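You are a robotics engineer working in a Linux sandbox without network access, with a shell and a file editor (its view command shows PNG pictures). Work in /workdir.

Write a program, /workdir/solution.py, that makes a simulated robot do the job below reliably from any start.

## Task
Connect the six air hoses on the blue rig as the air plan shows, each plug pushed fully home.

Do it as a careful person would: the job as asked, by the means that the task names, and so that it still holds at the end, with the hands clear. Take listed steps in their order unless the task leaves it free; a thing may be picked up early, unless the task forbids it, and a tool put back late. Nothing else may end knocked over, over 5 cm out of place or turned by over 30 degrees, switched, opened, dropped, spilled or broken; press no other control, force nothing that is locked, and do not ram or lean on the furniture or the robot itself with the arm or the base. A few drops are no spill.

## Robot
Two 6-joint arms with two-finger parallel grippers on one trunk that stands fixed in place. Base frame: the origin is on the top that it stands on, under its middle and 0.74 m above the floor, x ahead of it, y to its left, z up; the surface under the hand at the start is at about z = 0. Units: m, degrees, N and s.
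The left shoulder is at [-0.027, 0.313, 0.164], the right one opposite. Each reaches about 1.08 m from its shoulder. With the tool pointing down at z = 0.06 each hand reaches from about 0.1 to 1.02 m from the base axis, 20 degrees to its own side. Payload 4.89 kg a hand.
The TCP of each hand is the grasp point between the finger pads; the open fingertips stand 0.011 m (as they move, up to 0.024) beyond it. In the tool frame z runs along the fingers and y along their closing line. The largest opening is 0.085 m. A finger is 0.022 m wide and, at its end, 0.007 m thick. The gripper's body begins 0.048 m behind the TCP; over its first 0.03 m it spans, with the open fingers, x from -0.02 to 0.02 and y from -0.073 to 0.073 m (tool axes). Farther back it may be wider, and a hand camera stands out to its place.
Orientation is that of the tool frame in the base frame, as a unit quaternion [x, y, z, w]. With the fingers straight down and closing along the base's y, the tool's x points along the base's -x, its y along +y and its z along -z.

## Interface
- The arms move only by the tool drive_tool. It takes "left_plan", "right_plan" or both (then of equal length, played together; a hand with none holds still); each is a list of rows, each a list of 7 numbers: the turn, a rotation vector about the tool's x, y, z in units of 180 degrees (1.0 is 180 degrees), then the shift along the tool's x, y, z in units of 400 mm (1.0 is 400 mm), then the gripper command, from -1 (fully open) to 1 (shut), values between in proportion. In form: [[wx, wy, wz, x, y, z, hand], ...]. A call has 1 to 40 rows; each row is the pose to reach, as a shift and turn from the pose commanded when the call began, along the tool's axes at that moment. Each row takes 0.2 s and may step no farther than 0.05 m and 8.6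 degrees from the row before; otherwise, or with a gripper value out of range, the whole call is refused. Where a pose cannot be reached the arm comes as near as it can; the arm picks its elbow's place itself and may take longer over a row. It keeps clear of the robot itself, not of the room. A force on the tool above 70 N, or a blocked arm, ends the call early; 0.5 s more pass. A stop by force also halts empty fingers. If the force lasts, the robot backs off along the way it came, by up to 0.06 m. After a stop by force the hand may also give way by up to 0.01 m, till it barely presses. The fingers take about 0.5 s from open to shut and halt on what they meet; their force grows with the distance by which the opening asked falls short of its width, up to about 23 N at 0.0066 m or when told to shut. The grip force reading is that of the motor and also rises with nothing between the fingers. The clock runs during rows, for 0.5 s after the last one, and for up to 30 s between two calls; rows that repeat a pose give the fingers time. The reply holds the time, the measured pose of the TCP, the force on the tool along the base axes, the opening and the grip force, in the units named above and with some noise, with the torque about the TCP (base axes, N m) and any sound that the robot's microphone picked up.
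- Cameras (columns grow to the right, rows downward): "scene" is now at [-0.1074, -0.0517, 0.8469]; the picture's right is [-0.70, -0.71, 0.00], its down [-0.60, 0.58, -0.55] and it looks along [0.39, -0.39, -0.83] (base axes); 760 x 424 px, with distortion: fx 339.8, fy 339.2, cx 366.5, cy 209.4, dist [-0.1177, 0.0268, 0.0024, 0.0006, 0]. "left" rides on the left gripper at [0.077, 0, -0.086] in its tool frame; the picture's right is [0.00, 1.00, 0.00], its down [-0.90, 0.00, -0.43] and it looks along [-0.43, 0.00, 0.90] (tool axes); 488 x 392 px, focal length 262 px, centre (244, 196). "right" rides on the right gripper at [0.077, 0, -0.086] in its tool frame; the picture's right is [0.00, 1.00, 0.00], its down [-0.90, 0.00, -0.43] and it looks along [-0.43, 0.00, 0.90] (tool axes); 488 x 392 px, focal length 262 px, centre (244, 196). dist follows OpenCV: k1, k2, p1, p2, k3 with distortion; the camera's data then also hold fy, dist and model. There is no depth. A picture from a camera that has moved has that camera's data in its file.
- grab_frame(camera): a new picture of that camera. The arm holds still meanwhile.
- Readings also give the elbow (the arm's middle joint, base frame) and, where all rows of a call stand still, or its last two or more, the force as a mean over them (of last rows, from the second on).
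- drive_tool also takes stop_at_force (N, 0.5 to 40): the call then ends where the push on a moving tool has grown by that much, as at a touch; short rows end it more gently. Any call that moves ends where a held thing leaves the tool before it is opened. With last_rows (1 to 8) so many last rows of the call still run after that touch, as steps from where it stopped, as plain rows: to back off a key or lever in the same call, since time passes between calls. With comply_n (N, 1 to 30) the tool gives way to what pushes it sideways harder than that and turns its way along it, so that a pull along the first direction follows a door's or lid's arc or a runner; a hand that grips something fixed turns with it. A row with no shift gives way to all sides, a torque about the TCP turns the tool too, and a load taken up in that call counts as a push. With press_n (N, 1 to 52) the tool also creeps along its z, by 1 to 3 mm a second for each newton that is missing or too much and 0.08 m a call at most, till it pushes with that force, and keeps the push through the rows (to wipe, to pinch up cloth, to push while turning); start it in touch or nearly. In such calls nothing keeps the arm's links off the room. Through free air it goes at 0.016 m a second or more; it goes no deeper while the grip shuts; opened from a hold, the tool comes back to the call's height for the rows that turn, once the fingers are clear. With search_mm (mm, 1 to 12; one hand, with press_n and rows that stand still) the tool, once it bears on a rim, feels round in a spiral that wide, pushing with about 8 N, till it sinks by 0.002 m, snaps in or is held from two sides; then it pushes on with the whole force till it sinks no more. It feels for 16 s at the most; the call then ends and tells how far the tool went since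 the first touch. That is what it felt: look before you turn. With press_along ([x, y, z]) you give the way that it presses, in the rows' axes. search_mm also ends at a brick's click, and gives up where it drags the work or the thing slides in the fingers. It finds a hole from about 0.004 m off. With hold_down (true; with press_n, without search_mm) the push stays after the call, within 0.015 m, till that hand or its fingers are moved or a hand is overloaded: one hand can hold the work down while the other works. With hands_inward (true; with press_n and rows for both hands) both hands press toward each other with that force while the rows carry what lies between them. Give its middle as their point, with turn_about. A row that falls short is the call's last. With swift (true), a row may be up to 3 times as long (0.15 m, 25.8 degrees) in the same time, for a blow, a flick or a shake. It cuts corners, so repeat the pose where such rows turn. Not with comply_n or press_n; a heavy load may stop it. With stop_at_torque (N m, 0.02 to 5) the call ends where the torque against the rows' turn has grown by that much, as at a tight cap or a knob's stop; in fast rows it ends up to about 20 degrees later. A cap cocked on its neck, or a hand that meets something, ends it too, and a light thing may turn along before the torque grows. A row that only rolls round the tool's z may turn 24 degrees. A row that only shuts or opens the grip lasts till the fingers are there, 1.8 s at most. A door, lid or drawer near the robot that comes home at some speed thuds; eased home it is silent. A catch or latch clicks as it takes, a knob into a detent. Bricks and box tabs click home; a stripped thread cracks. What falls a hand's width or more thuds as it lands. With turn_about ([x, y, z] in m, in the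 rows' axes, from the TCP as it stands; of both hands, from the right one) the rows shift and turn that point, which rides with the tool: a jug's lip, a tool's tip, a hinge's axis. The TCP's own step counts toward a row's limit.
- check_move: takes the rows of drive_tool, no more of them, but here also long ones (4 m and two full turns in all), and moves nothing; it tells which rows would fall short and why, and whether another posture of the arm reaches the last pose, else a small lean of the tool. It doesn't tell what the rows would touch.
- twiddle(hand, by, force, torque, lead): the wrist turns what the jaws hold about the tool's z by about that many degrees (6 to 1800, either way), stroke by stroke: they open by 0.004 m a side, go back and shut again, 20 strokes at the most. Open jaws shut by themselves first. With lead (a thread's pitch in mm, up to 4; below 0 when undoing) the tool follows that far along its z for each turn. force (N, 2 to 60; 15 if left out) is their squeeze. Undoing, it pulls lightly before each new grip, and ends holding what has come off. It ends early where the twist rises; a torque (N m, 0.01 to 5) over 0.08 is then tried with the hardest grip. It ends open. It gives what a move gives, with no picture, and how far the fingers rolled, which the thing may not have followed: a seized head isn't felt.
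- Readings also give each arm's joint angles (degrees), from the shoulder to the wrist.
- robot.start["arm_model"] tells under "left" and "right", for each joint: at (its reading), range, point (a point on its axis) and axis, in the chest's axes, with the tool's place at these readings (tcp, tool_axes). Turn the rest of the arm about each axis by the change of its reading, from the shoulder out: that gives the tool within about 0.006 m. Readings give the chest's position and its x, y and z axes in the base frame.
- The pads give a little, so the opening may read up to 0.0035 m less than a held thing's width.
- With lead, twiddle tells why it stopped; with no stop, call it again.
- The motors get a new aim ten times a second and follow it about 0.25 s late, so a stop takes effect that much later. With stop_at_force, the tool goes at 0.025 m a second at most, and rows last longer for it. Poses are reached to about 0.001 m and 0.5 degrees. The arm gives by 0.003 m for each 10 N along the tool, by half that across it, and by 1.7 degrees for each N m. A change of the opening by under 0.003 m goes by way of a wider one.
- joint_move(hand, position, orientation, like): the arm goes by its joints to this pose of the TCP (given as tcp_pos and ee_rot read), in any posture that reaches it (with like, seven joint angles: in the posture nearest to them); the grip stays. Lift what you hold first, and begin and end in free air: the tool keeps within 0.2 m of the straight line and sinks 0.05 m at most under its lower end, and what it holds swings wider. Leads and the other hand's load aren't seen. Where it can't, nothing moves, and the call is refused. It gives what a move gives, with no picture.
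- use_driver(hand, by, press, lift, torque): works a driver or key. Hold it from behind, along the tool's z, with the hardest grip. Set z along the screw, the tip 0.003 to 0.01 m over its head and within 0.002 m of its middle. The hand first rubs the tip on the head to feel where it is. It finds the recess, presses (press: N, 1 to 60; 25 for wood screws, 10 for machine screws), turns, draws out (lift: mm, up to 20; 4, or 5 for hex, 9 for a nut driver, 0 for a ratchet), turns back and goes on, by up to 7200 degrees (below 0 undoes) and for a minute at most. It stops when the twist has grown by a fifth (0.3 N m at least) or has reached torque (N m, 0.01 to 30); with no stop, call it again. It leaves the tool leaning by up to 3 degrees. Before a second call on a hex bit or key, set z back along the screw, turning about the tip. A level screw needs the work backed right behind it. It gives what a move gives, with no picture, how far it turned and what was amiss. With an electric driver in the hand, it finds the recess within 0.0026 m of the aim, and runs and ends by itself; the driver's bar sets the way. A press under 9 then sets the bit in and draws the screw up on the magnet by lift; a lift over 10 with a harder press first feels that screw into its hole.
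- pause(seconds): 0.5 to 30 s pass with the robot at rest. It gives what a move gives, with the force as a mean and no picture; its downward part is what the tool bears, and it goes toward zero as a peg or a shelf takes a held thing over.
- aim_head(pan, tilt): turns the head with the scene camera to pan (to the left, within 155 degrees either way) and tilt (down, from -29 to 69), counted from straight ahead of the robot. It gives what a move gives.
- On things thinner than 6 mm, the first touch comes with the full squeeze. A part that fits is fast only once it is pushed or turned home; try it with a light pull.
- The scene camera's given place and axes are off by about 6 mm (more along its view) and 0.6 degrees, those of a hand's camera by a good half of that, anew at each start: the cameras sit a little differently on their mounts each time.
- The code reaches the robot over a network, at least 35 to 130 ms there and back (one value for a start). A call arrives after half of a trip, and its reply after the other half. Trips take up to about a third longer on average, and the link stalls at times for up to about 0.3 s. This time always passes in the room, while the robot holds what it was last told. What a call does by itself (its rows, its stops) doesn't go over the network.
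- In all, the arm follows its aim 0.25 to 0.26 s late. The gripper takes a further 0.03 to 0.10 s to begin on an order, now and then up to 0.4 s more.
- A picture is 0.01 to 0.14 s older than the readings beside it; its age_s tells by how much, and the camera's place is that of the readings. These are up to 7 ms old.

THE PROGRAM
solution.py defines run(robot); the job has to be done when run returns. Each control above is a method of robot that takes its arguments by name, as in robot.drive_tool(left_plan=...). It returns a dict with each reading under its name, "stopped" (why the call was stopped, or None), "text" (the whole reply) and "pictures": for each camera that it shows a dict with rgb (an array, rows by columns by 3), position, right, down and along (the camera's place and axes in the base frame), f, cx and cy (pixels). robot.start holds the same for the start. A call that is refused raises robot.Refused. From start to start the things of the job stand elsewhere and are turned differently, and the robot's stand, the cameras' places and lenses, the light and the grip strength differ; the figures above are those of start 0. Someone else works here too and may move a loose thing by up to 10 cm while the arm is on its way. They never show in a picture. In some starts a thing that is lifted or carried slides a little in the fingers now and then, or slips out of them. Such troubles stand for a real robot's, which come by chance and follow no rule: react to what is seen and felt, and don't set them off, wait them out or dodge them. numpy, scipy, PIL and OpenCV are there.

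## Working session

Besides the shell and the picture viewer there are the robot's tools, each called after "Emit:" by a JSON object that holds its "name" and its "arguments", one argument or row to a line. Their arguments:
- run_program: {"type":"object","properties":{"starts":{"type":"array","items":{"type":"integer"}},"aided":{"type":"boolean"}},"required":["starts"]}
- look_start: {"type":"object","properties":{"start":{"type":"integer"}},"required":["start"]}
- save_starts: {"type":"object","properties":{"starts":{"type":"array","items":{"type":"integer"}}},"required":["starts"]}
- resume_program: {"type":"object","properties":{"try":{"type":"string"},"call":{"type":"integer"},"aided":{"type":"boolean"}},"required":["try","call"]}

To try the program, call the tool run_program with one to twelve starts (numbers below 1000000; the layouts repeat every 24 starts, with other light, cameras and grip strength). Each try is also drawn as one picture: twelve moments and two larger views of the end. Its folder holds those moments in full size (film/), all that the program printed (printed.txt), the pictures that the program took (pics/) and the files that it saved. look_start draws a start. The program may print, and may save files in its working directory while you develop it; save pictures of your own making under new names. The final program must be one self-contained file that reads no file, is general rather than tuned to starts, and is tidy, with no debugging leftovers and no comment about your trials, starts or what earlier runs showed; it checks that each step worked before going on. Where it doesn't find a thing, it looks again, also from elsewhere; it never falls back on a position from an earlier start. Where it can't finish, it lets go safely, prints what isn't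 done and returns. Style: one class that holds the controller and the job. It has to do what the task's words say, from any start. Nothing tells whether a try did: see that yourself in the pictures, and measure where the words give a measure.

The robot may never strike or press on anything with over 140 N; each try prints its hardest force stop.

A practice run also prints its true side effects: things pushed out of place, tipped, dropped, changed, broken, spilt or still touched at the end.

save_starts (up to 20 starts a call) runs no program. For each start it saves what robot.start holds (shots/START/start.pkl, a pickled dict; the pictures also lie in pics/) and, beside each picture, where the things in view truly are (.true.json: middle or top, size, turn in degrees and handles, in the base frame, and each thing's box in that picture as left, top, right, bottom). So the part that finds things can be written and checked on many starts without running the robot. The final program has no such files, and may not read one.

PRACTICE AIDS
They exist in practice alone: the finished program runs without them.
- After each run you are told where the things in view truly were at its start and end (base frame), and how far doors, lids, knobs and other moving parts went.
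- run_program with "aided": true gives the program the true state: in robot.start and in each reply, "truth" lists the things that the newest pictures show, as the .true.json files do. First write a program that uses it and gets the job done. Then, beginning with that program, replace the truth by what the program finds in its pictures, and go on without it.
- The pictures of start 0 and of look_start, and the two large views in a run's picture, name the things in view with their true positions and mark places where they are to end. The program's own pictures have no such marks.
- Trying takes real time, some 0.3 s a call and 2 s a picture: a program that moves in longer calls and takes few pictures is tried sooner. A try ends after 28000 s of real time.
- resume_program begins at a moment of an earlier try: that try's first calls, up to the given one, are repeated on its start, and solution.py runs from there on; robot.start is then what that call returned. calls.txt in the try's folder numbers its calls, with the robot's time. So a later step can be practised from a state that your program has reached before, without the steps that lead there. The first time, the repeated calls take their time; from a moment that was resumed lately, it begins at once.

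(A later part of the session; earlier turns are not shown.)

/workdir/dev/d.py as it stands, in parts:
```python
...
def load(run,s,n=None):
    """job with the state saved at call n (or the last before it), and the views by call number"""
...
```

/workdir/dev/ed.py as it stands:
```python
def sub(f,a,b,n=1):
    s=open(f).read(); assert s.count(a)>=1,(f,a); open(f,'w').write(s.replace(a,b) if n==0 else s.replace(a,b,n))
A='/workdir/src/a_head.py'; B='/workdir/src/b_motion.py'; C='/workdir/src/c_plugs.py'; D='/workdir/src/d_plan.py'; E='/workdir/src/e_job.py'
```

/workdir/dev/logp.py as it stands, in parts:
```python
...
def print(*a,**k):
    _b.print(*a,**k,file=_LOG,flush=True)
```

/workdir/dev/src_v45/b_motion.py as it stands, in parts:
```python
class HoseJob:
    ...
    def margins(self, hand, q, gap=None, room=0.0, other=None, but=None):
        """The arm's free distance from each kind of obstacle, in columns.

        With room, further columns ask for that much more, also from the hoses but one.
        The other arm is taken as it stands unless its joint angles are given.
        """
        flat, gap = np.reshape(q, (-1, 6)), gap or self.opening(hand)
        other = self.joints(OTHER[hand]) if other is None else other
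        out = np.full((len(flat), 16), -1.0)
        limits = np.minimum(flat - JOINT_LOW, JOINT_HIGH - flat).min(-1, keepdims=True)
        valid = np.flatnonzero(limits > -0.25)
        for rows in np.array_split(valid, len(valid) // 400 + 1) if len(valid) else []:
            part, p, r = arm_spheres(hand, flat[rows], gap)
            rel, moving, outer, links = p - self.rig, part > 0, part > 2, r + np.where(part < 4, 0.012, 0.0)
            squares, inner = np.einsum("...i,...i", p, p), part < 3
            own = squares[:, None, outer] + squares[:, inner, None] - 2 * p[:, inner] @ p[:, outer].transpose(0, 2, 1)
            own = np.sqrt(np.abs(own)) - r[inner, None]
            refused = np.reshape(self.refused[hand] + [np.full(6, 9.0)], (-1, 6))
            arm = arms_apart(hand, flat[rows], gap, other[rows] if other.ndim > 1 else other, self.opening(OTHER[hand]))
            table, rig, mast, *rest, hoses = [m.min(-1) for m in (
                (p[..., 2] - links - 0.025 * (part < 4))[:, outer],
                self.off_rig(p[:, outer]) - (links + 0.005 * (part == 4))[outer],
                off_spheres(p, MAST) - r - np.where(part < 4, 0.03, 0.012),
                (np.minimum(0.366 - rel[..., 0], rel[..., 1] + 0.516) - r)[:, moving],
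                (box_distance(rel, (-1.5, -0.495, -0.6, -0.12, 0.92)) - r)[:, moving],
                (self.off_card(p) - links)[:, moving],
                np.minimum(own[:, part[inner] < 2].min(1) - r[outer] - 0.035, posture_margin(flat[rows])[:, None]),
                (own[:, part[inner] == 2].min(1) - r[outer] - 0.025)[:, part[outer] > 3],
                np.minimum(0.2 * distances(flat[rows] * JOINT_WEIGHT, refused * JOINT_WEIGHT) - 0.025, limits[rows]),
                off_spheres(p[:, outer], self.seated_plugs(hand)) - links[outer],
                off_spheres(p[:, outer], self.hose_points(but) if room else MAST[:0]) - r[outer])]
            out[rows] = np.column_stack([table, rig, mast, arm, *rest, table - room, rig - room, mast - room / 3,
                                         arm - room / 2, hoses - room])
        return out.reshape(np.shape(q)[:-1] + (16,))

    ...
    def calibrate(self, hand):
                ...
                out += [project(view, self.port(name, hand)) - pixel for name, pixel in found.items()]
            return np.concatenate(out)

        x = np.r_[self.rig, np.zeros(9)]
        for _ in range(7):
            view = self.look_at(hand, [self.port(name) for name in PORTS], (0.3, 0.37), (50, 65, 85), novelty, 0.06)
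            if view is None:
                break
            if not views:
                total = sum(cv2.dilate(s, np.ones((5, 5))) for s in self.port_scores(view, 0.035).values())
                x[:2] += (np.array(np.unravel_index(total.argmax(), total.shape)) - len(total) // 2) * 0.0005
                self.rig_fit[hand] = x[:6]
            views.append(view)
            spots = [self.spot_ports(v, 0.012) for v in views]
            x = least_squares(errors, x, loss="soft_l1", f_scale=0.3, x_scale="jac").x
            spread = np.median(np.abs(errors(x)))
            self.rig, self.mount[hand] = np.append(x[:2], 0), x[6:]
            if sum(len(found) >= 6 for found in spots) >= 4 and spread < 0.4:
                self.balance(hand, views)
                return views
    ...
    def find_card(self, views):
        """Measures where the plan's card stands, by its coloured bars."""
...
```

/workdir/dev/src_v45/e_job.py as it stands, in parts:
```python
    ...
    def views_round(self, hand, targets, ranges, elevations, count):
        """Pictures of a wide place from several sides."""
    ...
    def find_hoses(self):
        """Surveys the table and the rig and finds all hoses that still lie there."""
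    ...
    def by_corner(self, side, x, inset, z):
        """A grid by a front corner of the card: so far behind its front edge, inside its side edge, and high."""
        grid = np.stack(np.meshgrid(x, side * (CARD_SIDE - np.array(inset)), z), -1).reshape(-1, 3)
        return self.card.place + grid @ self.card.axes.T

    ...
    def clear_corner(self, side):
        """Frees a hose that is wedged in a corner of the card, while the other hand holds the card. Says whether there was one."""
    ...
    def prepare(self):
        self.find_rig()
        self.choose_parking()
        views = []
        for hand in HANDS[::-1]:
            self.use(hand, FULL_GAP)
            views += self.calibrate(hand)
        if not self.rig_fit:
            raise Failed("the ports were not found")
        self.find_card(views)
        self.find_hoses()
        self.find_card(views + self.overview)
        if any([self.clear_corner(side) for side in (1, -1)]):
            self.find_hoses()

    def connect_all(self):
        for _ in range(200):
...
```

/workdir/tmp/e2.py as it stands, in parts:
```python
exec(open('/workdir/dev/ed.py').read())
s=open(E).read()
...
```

View /workdir/tmp/m.png

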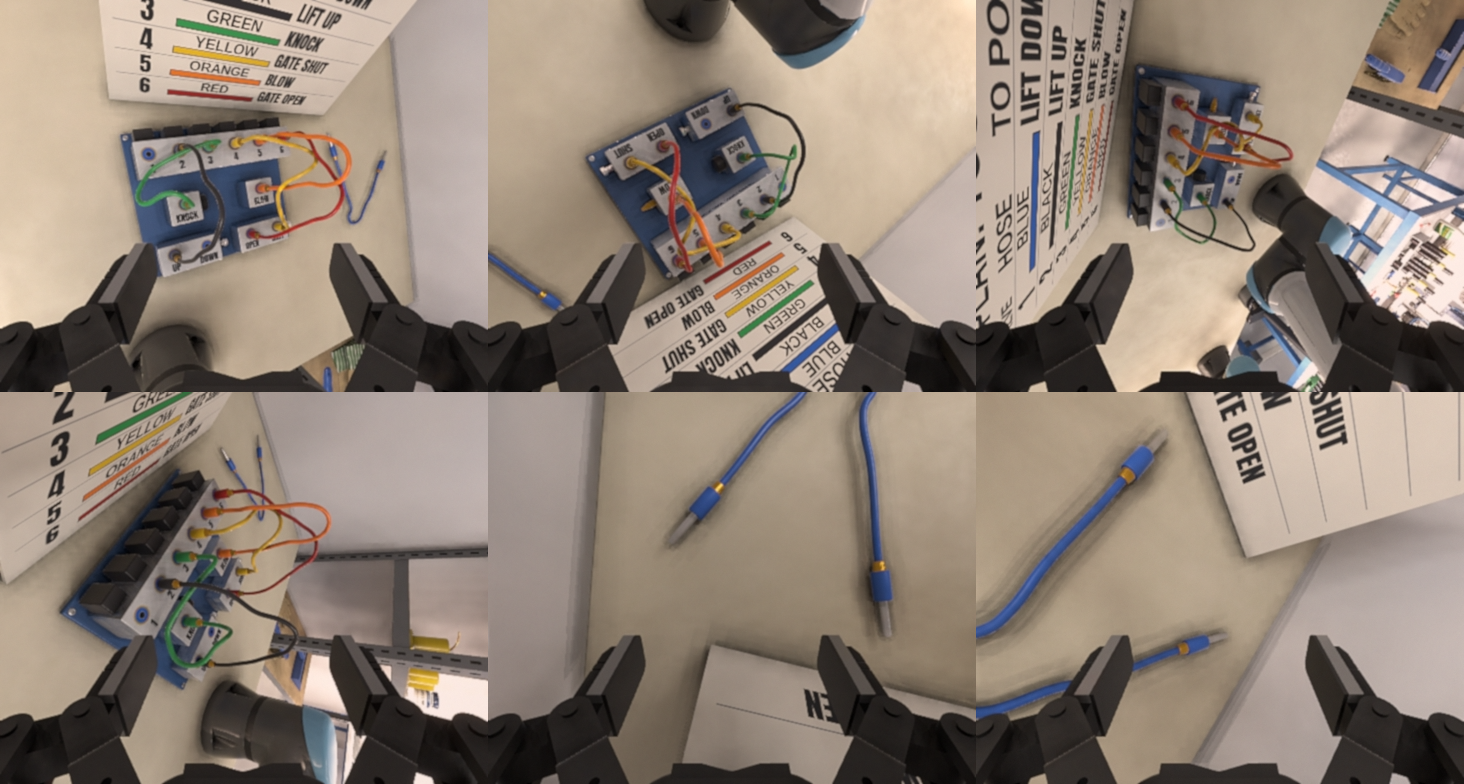

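```bash
cd /workdir; cat > tmp/t88.py <<'EOF'
exec(open('/workdir/dev/d.py').read())
j,V=load(45,24,468)
def show(): print(j.card.place, np.degrees(np.arctan2(j.card.axes[1,0],j.card.axes[0,0])), j.card.doubt)
show()
old=j.card
t=time.time(); j.find_card([V[n] for n in (462,464,466,468)]); show(); print(time.time()-t)
j.card=old
print([v.n for v in j.overview]); t=time.time(); j.find_card(j.overview); show(); print(time.time()-t)
q=np.radians([-40.9,20.4,87.8,107.9,120.4,-80.6])
print(j.margins('right',q,room=0.03)[6])
EOF
python3 tmp/t88.py; grep -h "BLOCK" runs/04[0-5]*/log.txt | cut -c1-420
```

```text
[ 0.4981 -0.6485 -0.    ] -6.000000000000001 0.004
[ 0.4891 -0.6225 -0.    ] -7.2 0.004
0.3458840847015381
[83, 85, 87, 89, 91, 93, 95, 97, 99, 101, 103]
[ 0.4891 -0.6225 -0.    ] -7.2 0.004
0.7646002769470215
0.005943903623178811
BLOCK stopped in row 2 (right hand): the arm was blocked (forearm on something outside); the commanded pose is now the measured one | q [-28.5 -20.3 149.5 128.7  89.7 -65.1] tcp [ 0.3478 -0.4223  0.0718] aim [ 0.3452 -0.4272  0.0735] margins [ 0.047  0.234  0.109  0.379 -0.023  0.069  0.165  0.055  0.114  4.789  0.945] other [ -7.  24. 124. 111.  33.  82.]
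BLOCK stopped in row 2 (right hand): the arm was blocked (forearm on something outside); the commanded pose is now the measured one | q [-29.1 -20.9 149.8 128.2  89.3 -66. ] tcp [ 0.3459 -0.4222  0.0722] aim [ 0.3432 -0.4289  0.0738] margins [ 0.048  0.235  0.106  0.38  -0.023  0.066  0.166  0.054  0.115  4.793  0.945] other [ -7.  24. 124. 111.  33.  82.]
BLOCK stopped in row 2 (right hand): the arm was blocked (forearm on something outside); the commanded pose is now the measured one | q [-29.3 -21.2 149.9 128.1  89.1 -66.7] tcp [ 0.3451 -0.4224  0.0721] aim [ 0.3413 -0.4288  0.0742] margins [ 0.047  0.235  0.105  0.38  -0.023  0.065  0.167  0.053  0.115  4.795  0.945] other [ -7.  24. 124. 111.  33.  82.]
BLOCK stopped in row 7 (right hand): the arm was blocked (forearm on something outside); the commanded pose is now the measured one | q [-29.3 -28.6 143.7 114.5  89.1 -66.6] tcp [ 0.3443 -0.4215  0.1279] aim [ 0.3451 -0.4222  0.172 ] margins [ 0.104  0.251  0.067  0.38  -0.022  0.021  0.19   0.08   0.111  4.838  0.945] other [ -7.  24. 124. 111.  33.  82.]
BLOCK stopped in row 5 (right hand): the force on the tool passed its limit at 70 N (the readings are from after the stop); the commanded pose is now the measured one | q [-13.5 -23.8 151.1 124.7  77.4  54.2] tcp [0.3269 0.2922 0.075 ] aim [0.3014 0.2435 0.0902] margins [0.058 0.142 0.107 0.359 0.174 0.359 0.008 0.047 0.146 4.729 0.945] other [  3.  11. 126. 108.  59. -88.]
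BLOCK stopped in row 7 (left hand): the force on the tool passed its limit at 83 N (the readings are from after the stop); the commanded pose is now the measured one | q [ 40.6  29.8  95.9 134.3  88.9 110.7] tcp [ 0.474  -0.1182  0.0799] aim [ 0.452  -0.1662  0.0902] margins [0.062 0.096 0.134 0.183 0.179 0.625 0.006 0.094 0.134 4.419 0.945] other [-40.  34.  93.  76.  72.  53.]
BLOCK stopped in row 6 (right hand): the arm was blocked (forearm on something outside); the commanded pose is now the measured one | q [-43.8  39.8  81.2  62.7  70.7  47.2] tcp [ 0.5447 -0.5884  0.0831] aim [ 0.5499 -0.6011  0.0895] margins [ 0.055  0.105  0.201  0.136 -0.018  0.192  0.007  0.129  0.133  4.774  0.945] other [ 45.  30.  75. 105.  90.  75.]
BLOCK stopped in row 6 (left hand): the force on the tool passed its limit at 70 N (the readings are from after the stop); the commanded pose is now the measured one | q [-20.6  -7.8 138.1  98.  104.5 -44.3] tcp [0.2735 0.4215 0.0799] aim [0.2889 0.4599 0.0702] margins [0.056 0.234 0.152 0.352 0.105 0.458 0.088 0.061 0.069 4.743 0.378] other [  1. -10.  60.  95.  91.   1.]
BLOCK stopped in row 3 (left hand): the force on the tool passed its limit at 70 N (the readings are from after the stop); the commanded pose is now the measured one | q [-15.6  -7.5 120.   74.7  98.4 -42.6] tcp [0.3165 0.3891 0.1849] aim [0.2889 0.4599 0.0702] margins [0.156 0.253 0.147 0.351 0.049 0.451 0.088 0.073 0.065 4.768 0.376] other [  1. -10.  60.  95.  91.   1.]
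BLOCK stopped in row 5 (left hand): the force on the tool passed its limit at 70 N (the readings are from after the stop); the commanded pose is now the measured one | q [-21.8   0.2 111.9  72.8  96.3 -53.4] tcp [0.369 0.428 0.192] aim [0.2889 0.4599 0.0702] margins [ 0.158  0.301  0.158  0.37  -0.004  0.513  0.108  0.077  0.07   4.78   0.429] other [  1. -10.  60.  95.  91.   1.]
BLOCK stopped in row 6 (left hand): the force on the tool passed its limit at 76 N (the readings are from after the stop); the commanded pose is now the measured one | q [-28.1  -0.4 110.6  66.8  95.1 -62.3] tcp [0.3527 0.4486 0.2099] aim [0.2889 0.4599 0.0702] margins [0.171 0.33  0.168 0.379 0.007 0.526 0.144 0.08  0.072 4.813 0.455] other [  1. -10.  60.  95.  91.   1.]
BLOCK stopped in row 12 (left hand): the force on the tool passed its limit at 80 N (the readings are from after the stop); the commanded pose is now the measured one | q [-51.1 -19.2 143.7  94.7  97.8 104.5] tcp [0.2336 0.4745 0.0859] aim [0.2683 0.4363 0.0885] margins [0.055 0.322 0.155 0.318 0.186 0.446 0.152 0.029 0.114 4.859 0.468] other [  1. -10.  60.  95.  91.   1.]
BLOCK stopped in row 2 (left hand): the force on the tool passed its limit at 70 N (the readings are from after the stop); the commanded pose is now the measured one | q [-51.5 -20.3 143.9  94.3  98.1 104. ] tcp [0.2308 0.4747 0.0876] aim [0.2202 0.4768 0.1006] margins [0.057 0.322 0.149 0.312 0.19  0.439 0.151 0.026 0.114 4.864 0.469] other [  1. -10.  60.  95.  91.   1.]
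BLOCK stopped in row 1 (left hand): the force on the tool passed its limit at 70 N (the readings are from after the stop); the commanded pose is now the measured one | q [-51.4 -20.6 144.   94.3  98.2 103.9] tcp [0.2302 0.4742 0.0879] aim [0.2423 0.5368 0.2117] margins [0.057 0.321 0.146 0.309 0.19  0.437 0.152 0.025 0.113 4.864 0.468] other [  1. -10.  60.  95.  91.   1.]
BLOCK stopped in row 5 (left hand): the force on the tool passed its limit at 81 N (the readings are from after the stop); the commanded pose is now the measured one | q [-39.8 -22.6 135.8  90.4 104.9 125.1] tcp [0.2588 0.4921 0.1477] aim [0.2683 0.4363 0.0885] margins [0.12  0.339 0.107 0.292 0.151 0.398 0.164 0.06  0.103 4.837 0.473] other [  1. -10.  60.  95.  91.   1.]
BLOCK stopped in row 5 (left hand): the force on the tool passed its limit at 78 N (the readings are from after the stop); the commanded pose is now the measured one | q [-26.2 -15.7 127.3  86.9 107.4 142.8] tcp [0.3058 0.4719 0.177 ] aim [0.2683 0.4363 0.0885] margins [0.152 0.324 0.13  0.324 0.094 0.417 0.132 0.055 0.098 4.776 0.452] other [  1. -10.  60.  95.  91.   1.]
BLOCK stopped in row 4 (left hand): the force on the tool passed its limit at 70 N (the readings are from after the stop); the commanded pose is now the measured one | q [-20.5  -9.  116.7  79.1 106.1 149. ] tcp [0.3489 0.4565 0.2127] aim [0.2683 0.4363 0.0885] margins [0.187 0.333 0.147 0.347 0.041 0.45  0.115 0.058 0.096 4.753 0.456] other [  1. -10.  60.  95.  91.   1.]
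BLOCK stopped in row 9 (left hand): the force on the tool passed its limit at 70 N (the readings are from after the stop); the commanded pose is now the measured one | q [-29.  -13.6 138.7  93.4 105.4 -66.9] tcp [0.254  0.4477 0.1005] aim [0.2749 0.5228 0.1109] margins [0.069 0.278 0.14  0.332 0.125 0.436 0.135 0.04  0.074 4.799 0.42 ] other [  1. -10.  60.  95.  91.   1.]
BLOCK stopped in row 4 (left hand): the force on the tool passed its limit at 70 N (the readings are from after the stop); the commanded pose is now the measured one | q [-41.6 -10.5 122.3  74.  101.2 -69.8] tcp [0.2822 0.5007 0.1873] aim [0.2749 0.5228 0.1109] margins [0.151 0.362 0.175 0.358 0.095 0.488 0.165 0.068 0.072 4.872 0.493] other [  1. -10.  60.  95.  91.   1.]
BLOCK stopped in row 4 (left hand): the force on the tool passed its limit at 70 N (the readings are from after the stop); the commanded pose is now the measured one | q [-46.   -0.8 110.3  66.7  97.3 -69.7] tcp [0.3249 0.5452 0.214 ] aim [0.2749 0.5228 0.1109] margins [0.174 0.415 0.206 0.414 0.057 0.571 0.158 0.075 0.073 4.879 0.545] other [  1. -10.  60.  95.  91.   1.]
BLOCK stopped in row 6 (left hand): the force on the tool passed its limit at 137 N (the readings are from after the stop); the commanded pose is now the measured one | q [-48.6  -2.4 114.3  71.6  95.9 -68.4] tcp [0.3179 0.5477 0.1941] aim [0.2749 0.5228 0.1109] margins [0.156 0.408 0.212 0.42  0.079 0.564 0.155 0.078 0.078 4.885 0.541] other [  1. -10.  60.  95.  91.   1.]
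BLOCK stopped in row 24 (left hand): the force on the tool passed its limit at 98 N (the readings are from after the stop); the commanded pose is now the measured one | q [-40.8 -18.5 127.3  81.   95.8 104.7] tcp [0.2921 0.4757 0.1808] aim [0.257  0.4443 0.1016] margins [0.149 0.335 0.136 0.312 0.127 0.429 0.149 0.07  0.111 4.851 0.467] other [  1. -10.  60.  95.  91.   1.]
BLOCK stopped in row 8 (left hand): the force on the tool passed its limit at 75 N (the readings are from after the stop); the commanded pose is now the measured one | q [-38.3 -20.4 130.2  87.1  96.3 148.8] tcp [0.2996 0.4722 0.1689] aim [0.257  0.4443 0.1016] margins [0.15  0.312 0.119 0.302 0.132 0.409 0.162 0.077 0.113 4.834 0.446] other [  1. -10.  60.  95.  91.   1.]
BLOCK stopped in row 6 (left hand): the force on the tool passed its limit at 73 N (the readings are from after the stop); the commanded pose is now the measured one | q [-37.7 -23.1 132.7  88.8  97.3 160.2] tcp [0.2898 0.4671 0.1635] aim [0.257  0.4443 0.1016] margins [0.15  0.303 0.1   0.289 0.145 0.389 0.156 0.075 0.112 4.835 0.439] other [  1. -10.  60.  95.  91.   1.]
BLOCK stopped in row 6 (left hand): the force on the tool passed its limit at 72 N (the readings are from after the stop); the commanded pose is now the measured one | q [-35.2 -23.8 133.1  88.1  97.1 165. ] tcp [0.2875 0.453  0.1634] aim [0.257  0.4443 0.1016] margins [0.149 0.29  0.093 0.288 0.146 0.379 0.147 0.076 0.112 4.827 0.425] other [  1. -10.  60.  95.  91.   1.]
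BLOCK stopped in row 34 (left hand): the force on the tool passed its limit at 80 N (the readings are from after the stop); the commanded pose is now the measured one | q [  3.4  -4.5 131.3  92.7 119.  -48.5] tcp [0.3031 0.3889 0.1215] aim [0.2689 0.3748 0.0755] margins [0.1   0.208 0.14  0.356 0.105 0.44  0.033 0.032 0.041 4.657 0.321] other [  1. -10.  60.  95.  91.   1.]
BLOCK stopped in row 6 (left hand): the arm was blocked (hand on something outside); the commanded pose is now the measured one | q [ 37.6  37.   83.    1.4  84.4 116.1] tcp [0.23   0.0899 0.3349] aim [0.2544 0.0544 0.2408] margins [0.131 0.192 0.147 0.03  0.137 0.592 0.123 0.055 0.067 4.53  0.188] other [ 22.  24.  53.  16.  34. -35.]
BLOCK stopped in row 4 (left hand): the force on the tool passed its limit at 70 N (the readings are from after the stop); the commanded pose is now the measured one | q [ 42.1  48.2  65.9  -0.4  79.7 110. ] tcp [0.2505 0.0092 0.2948] aim [0.0656 0.1266 0.2965] margins [0.109 0.114 0.128 0.016 0.107 0.547 0.06  0.072 0.067 4.513 0.108] other [ 22.  24.  53.  16.  34. -35.]
BLOCK stopped in row 6 (left hand): the force on the tool passed its limit at 102 N (the readings are from after the stop); the commanded pose is now the measured one | q [ 38.1  41.1  66.   24.9  76.4 115.8] tcp [0.2839 0.0016 0.2378] aim [0.0917 0.1473 0.2028] margins [0.178 0.169 0.144 0.006 0.094 0.59  0.054 0.154 0.106 4.527 0.172] other [ 22.  24.  53.  16.  34. -35.]
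BLOCK stopped in row 3 (left hand): the force on the tool passed its limit at 91 N (the readings are from after the stop); the commanded pose is now the measured one | q [40.2 46.7 55.9 20.4 70.8 97.6] tcp [ 0.2883 -0.0523  0.2401] aim [ 0.2775 -0.0545  0.2056] margins [ 0.179  0.165  0.135 -0.001  0.08   0.563  0.044  0.147  0.11   4.53   0.156] other [ 22.  24.  53.  16.  34. -35.]
BLOCK stopped in row 3 (left hand): the force on the tool passed its limit at 74 N (the readings are from after the stop); the commanded pose is now the measured one | q [ 53.8  -5.1 115.2  78.9  93.6  29.7] tcp [0.136  0.1148 0.1944] aim [-0.003   0.1385  0.1079] margins [0.165 0.334 0.077 0.242 0.411 0.545 0.404 0.083 0.113 4.52  0.387] other [-100.  -10.   60.   50.   90.    0.]
BLOCK stopped in row 36 (right hand): the force on the tool passed its limit at 79 N (the readings are from after the stop); the commanded pose is now the measured one | q [ 33.6  -2.3 127.  140.9  60.6 126. ] tcp [0.3027 0.0451 0.1905] aim [0.1817 0.0737 0.1337] margins [0.174 0.248 0.146 0.197 0.34  0.123 0.238 0.149 0.162 4.51  0.225] other [  0. -10.  60.  50.  90.   0.]
BLOCK stopped in row 15 (right hand): the force on the tool passed its limit at 88 N (the readings are from after the stop); the commanded pose is now the measured one | q [-40.9  20.4  87.8 107.9 120.4 -80.6] tcp [ 0.5355 -0.8172  0.2311] aim [ 0.432  -0.9667  0.0989] margins [0.214 0.183 0.194 0.403 0.055 0.31  0.02  0.063 0.07  0.726 0.174] other [  0. -10.  60.  51.  90.  -0.]
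```

```bash
cd /workdir; cat > tmp/tc.py <<'EOF'
exec(open('/workdir/dev/d.py').read())
import re as _re
s=int(sys.argv[1])
log=open(f'runs/045_start{s}/log.txt').read()
checks=[eval(m) for m in _re.findall(r'CHECK .*? views (\[.*?\])',log)]
j,V=load(45,s,checks[0][0])
old=j.card
def d():
    y=lambda c: np.degrees(np.arctan2(c.axes[1,0],c.axes[0,0]))
    r='same' if j.card is old else '%+.0f %+.0f %+.1f'%(*(1000*(j.card.place-old.place)[:2]),y(j.card)-y(old)); j.card=old; return r
out=[]
j.find_card(j.overview); out.append(d())
for c in checks:
    j.find_card([V[n] for n in c]); out.append(d())
print(s, old.doubt, ' | '.join(out))
EOF
nproc; for s in 24 27 32 36 46 47 39 43 44 42 40 34; do echo $s; done | xargs -P 4 -n1 python3 tmp/tc.py
```

```text
2
32 0.004 -4 +0 -0.8 | -4 +0 -0.8 | -3 +0 -0.4 | -3 +0 -0.4 | -4 +2 -0.8 | -4 +0 -0.8 | -4 +2 -0.8
24 0.004 -9 +26 -1.2 | -9 +26 -0.8 | -9 +26 -0.8 | -9 +26 -1.2 | -9 +26 -1.2 | -9 +26 -1.2 | same
27 0.004 -1 -2 +1.2 | -1 -2 +0.8 | -1 -2 +0.8 | -1 -2 +0.8 | -2 -2 +1.2 | -2 -2 +1.2 | +0 -2 +0.8
36 0.004 -2 +0 +0.8 | -3 +2 +0.4 | -2 +2 +0.8 | -1 +0 +0.8 | -2 +0 +0.4 | -2 +0 +0.4 | -1 +0 +0.8
46 0.004 +0 +0 +0.0 | +0 +0 +0.4 | +0 +0 +0.4 | +0 +0 +0.4 | +0 +2 +0.0 | +0 +2 +0.0 | +0 +0 +0.0
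39 0.004 -1 +0 -0.4 | +0 +0 +0.0 | +0 +0 +0.0 | +0 +0 +0.0 | +1 +0 +0.0 | +1 +2 -0.4 | +0 +0 +0.0
47 0.004 +1 -2 +0.8 | +0 -2 +0.4 | +0 +0 +0.0 | +0 -2 +0.4 | +0 -2 +0.4 | +0 +0 +0.0 | +0 -2 +0.4
43 0.004 +1 +0 +0.0 | +0 +0 -0.4 | +0 +0 -0.4 | +0 +0 -0.4 | -1 +0 +0.0 | -1 +0 +0.0 | -1 +0 +0.0
44 0.004 -1 -2 -0.4 | -1 -2 +0.0 | +0 -2 +0.0 | -1 -2 +0.0 | +0 -2 +0.0 | +0 -2 +0.0 | +0 -2 -0.4
42 0.004 +0 -2 +0.0 | +0 -2 +0.0 | +0 -2 +0.0 | +0 -2 +0.0 | +0 +0 -0.0 | +0 +0 +0.0 | +0 +0 -0.0
40 0.004 +0 +0 +0.0 | +0 +0 -0.0 | +0 +0 -0.4 | -1 +0 -0.4 | +0 +0 -0.0 | +0 +0 -0.4 | +0 +0 -0.4
34 0.004 +0 +0 +0.4 | -1 +0 +0.0 | +0 +0 +0.0 | +0 +0 +0.0 | +0 +0 +0.0 | +0 +0 +0.0 | -1 +2 -0.4
```

```bash
cd /workdir; python3 - <<'EOF'
exec(open('/workdir/dev/ed.py').read())
sub(E, """        if any([self.clear_corner(side) for side in (1, -1)]):
            self.find_hoses()
""", """        if any([self.clear_corner(side) for side in (1, -1)]):
            self.find_card(self.views_round(self.working, self.by_corner(1, 0.04, (0.1, 0.24), 0.08), (0.36, 0.44), (45, 60), 2))
            self.find_hoses()
""")
sub(E, """        if not views:
            return
        empty =""", """        if not views:
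            return
        self.find_card(views)
        empty =""")
sub(B, "out = np.full((len(flat), 16), -1.0)", "out = np.full((len(flat), 17), -1.0)")
sub(B, "return out.reshape(np.shape(q)[:-1] + (16,))", "return out.reshape(np.shape(q)[:-1] + (17,))")
sub(B, """            table, rig, mast, *rest, hoses = [m.min(-1) for m in (""", """            table, rig, mast, walls, shelf, card, *rest, hoses = [m.min(-1) for m in (""")
sub(B, """            out[rows] = np.column_stack([table, rig, mast, arm, *rest, table - room, rig - room, mast - room / 3,
                                         arm - room / 2, hoses - room])""", """            out[rows] = np.column_stack([table, rig, mast, arm, walls, shelf, card, *rest, table - room, rig - room,
                                         mast - room / 3, arm - room / 2, card - room / 3, hoses - room])""")
EOF
grep -n "BAR_ENDS =" src/a_head.py; grep -n "def find_card" -A8 src/b_motion.py | head -20
```

```text
55:BAR_ENDS = (-0.025, 0.125)
484:    def find_card(self, views):
485-        """Measures where the plan's card stands, by its coloured bars."""
486-        low, high = BAR_ENDS
487-        spots = np.array([(0, y, 0) + rise * CARD_SLOPE for rise in (-0.003, 0.003)
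488-                          for y in (low + 0.003, low + 0.02, high - 0.02, high - 0.003, low - 0.003, high + 0.003)])
489-        signs = np.tile([1, 1, 1, 1, -1, -1], 2) / 8
490-        best = np.r_[self.rig[:2] + (0.14, 0), 0]
491-        for reach, counts in (((0.036, 0.14, 8), (19, 36, 9)), ((0.005, 0.01, 2.4), (11, 11, 13))):
492-            poses = best + np.array(list(product(*[np.linspace(-r, r, count) for r, count in zip(reach, counts)])))
```

```bash
cd /workdir; python3 - <<'EOF'
exec(open('/workdir/dev/ed.py').read())
sub(E, """            self.find_card(self.views_round(self.working, self.by_corner(1, 0.04, (0.1, 0.24), 0.08), (0.36, 0.44), (45, 60), 2))
            self.find_hoses()
""", """            self.find_hoses()
            self.find_card(self.overview)
""")
EOF
cat src/*.py > solution.py; python3 -m pyflakes solution.py; python3 -c "import ast;ast.parse(open('solution.py').read())"; awk 'length>130' solution.py | wc -l; wc solution.py
python3 - <<'EOF'
import ast,re
src=open('/workdir/solution.py').read(); t=ast.parse(src)
names=[n.name for n in ast.walk(t) if isinstance(n,ast.FunctionDef)]
for n in names:
    if len(re.findall(r'\b'+n+r'\b',src))<2: print('unused',n)
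for n in t.body:
    if isinstance(n,ast.Assign):
        for x in ast.walk(n.targets[0]):
            if isinstance(x,ast.Name) and len(re.findall(r'\b'+x.id+r'\b',src))<2: print('unused',x.id)
for a in set(re.findall(r'self\.(\w+) =',src)):
    if len(re.findall(r'self\.'+a+r'\b',src))<3: print('attr',a,len(re.findall(r'self\.'+a+r'\b',src)))
EOF
cat > tmp/t88.py <<'EOF'
exec(open('/workdir/dev/d.py').read())
j,V=load(45,24,468)
q=np.radians([-40.9,20.4,87.8,107.9,120.4,-80.6])
print(j.margins('right',q,room=0.03))
EOF
python3 tmp/t88.py; rm -rf dev/src_v46; cp -r src dev/src_v46; df -h /workdir | tail -1
```

```text
16
  2209  15343 127083 solution.py
unused __init__
[0.2134 0.1822 0.194  0.4029 0.0546 0.3097 0.0199 0.0629 0.0698 0.7261 0.1741 0.1834 0.1522 0.184  0.3879 0.0099 0.1012]
/dev/vda        252G  4.3G   77G   6% /
python3.13: No module named pyflakes
```

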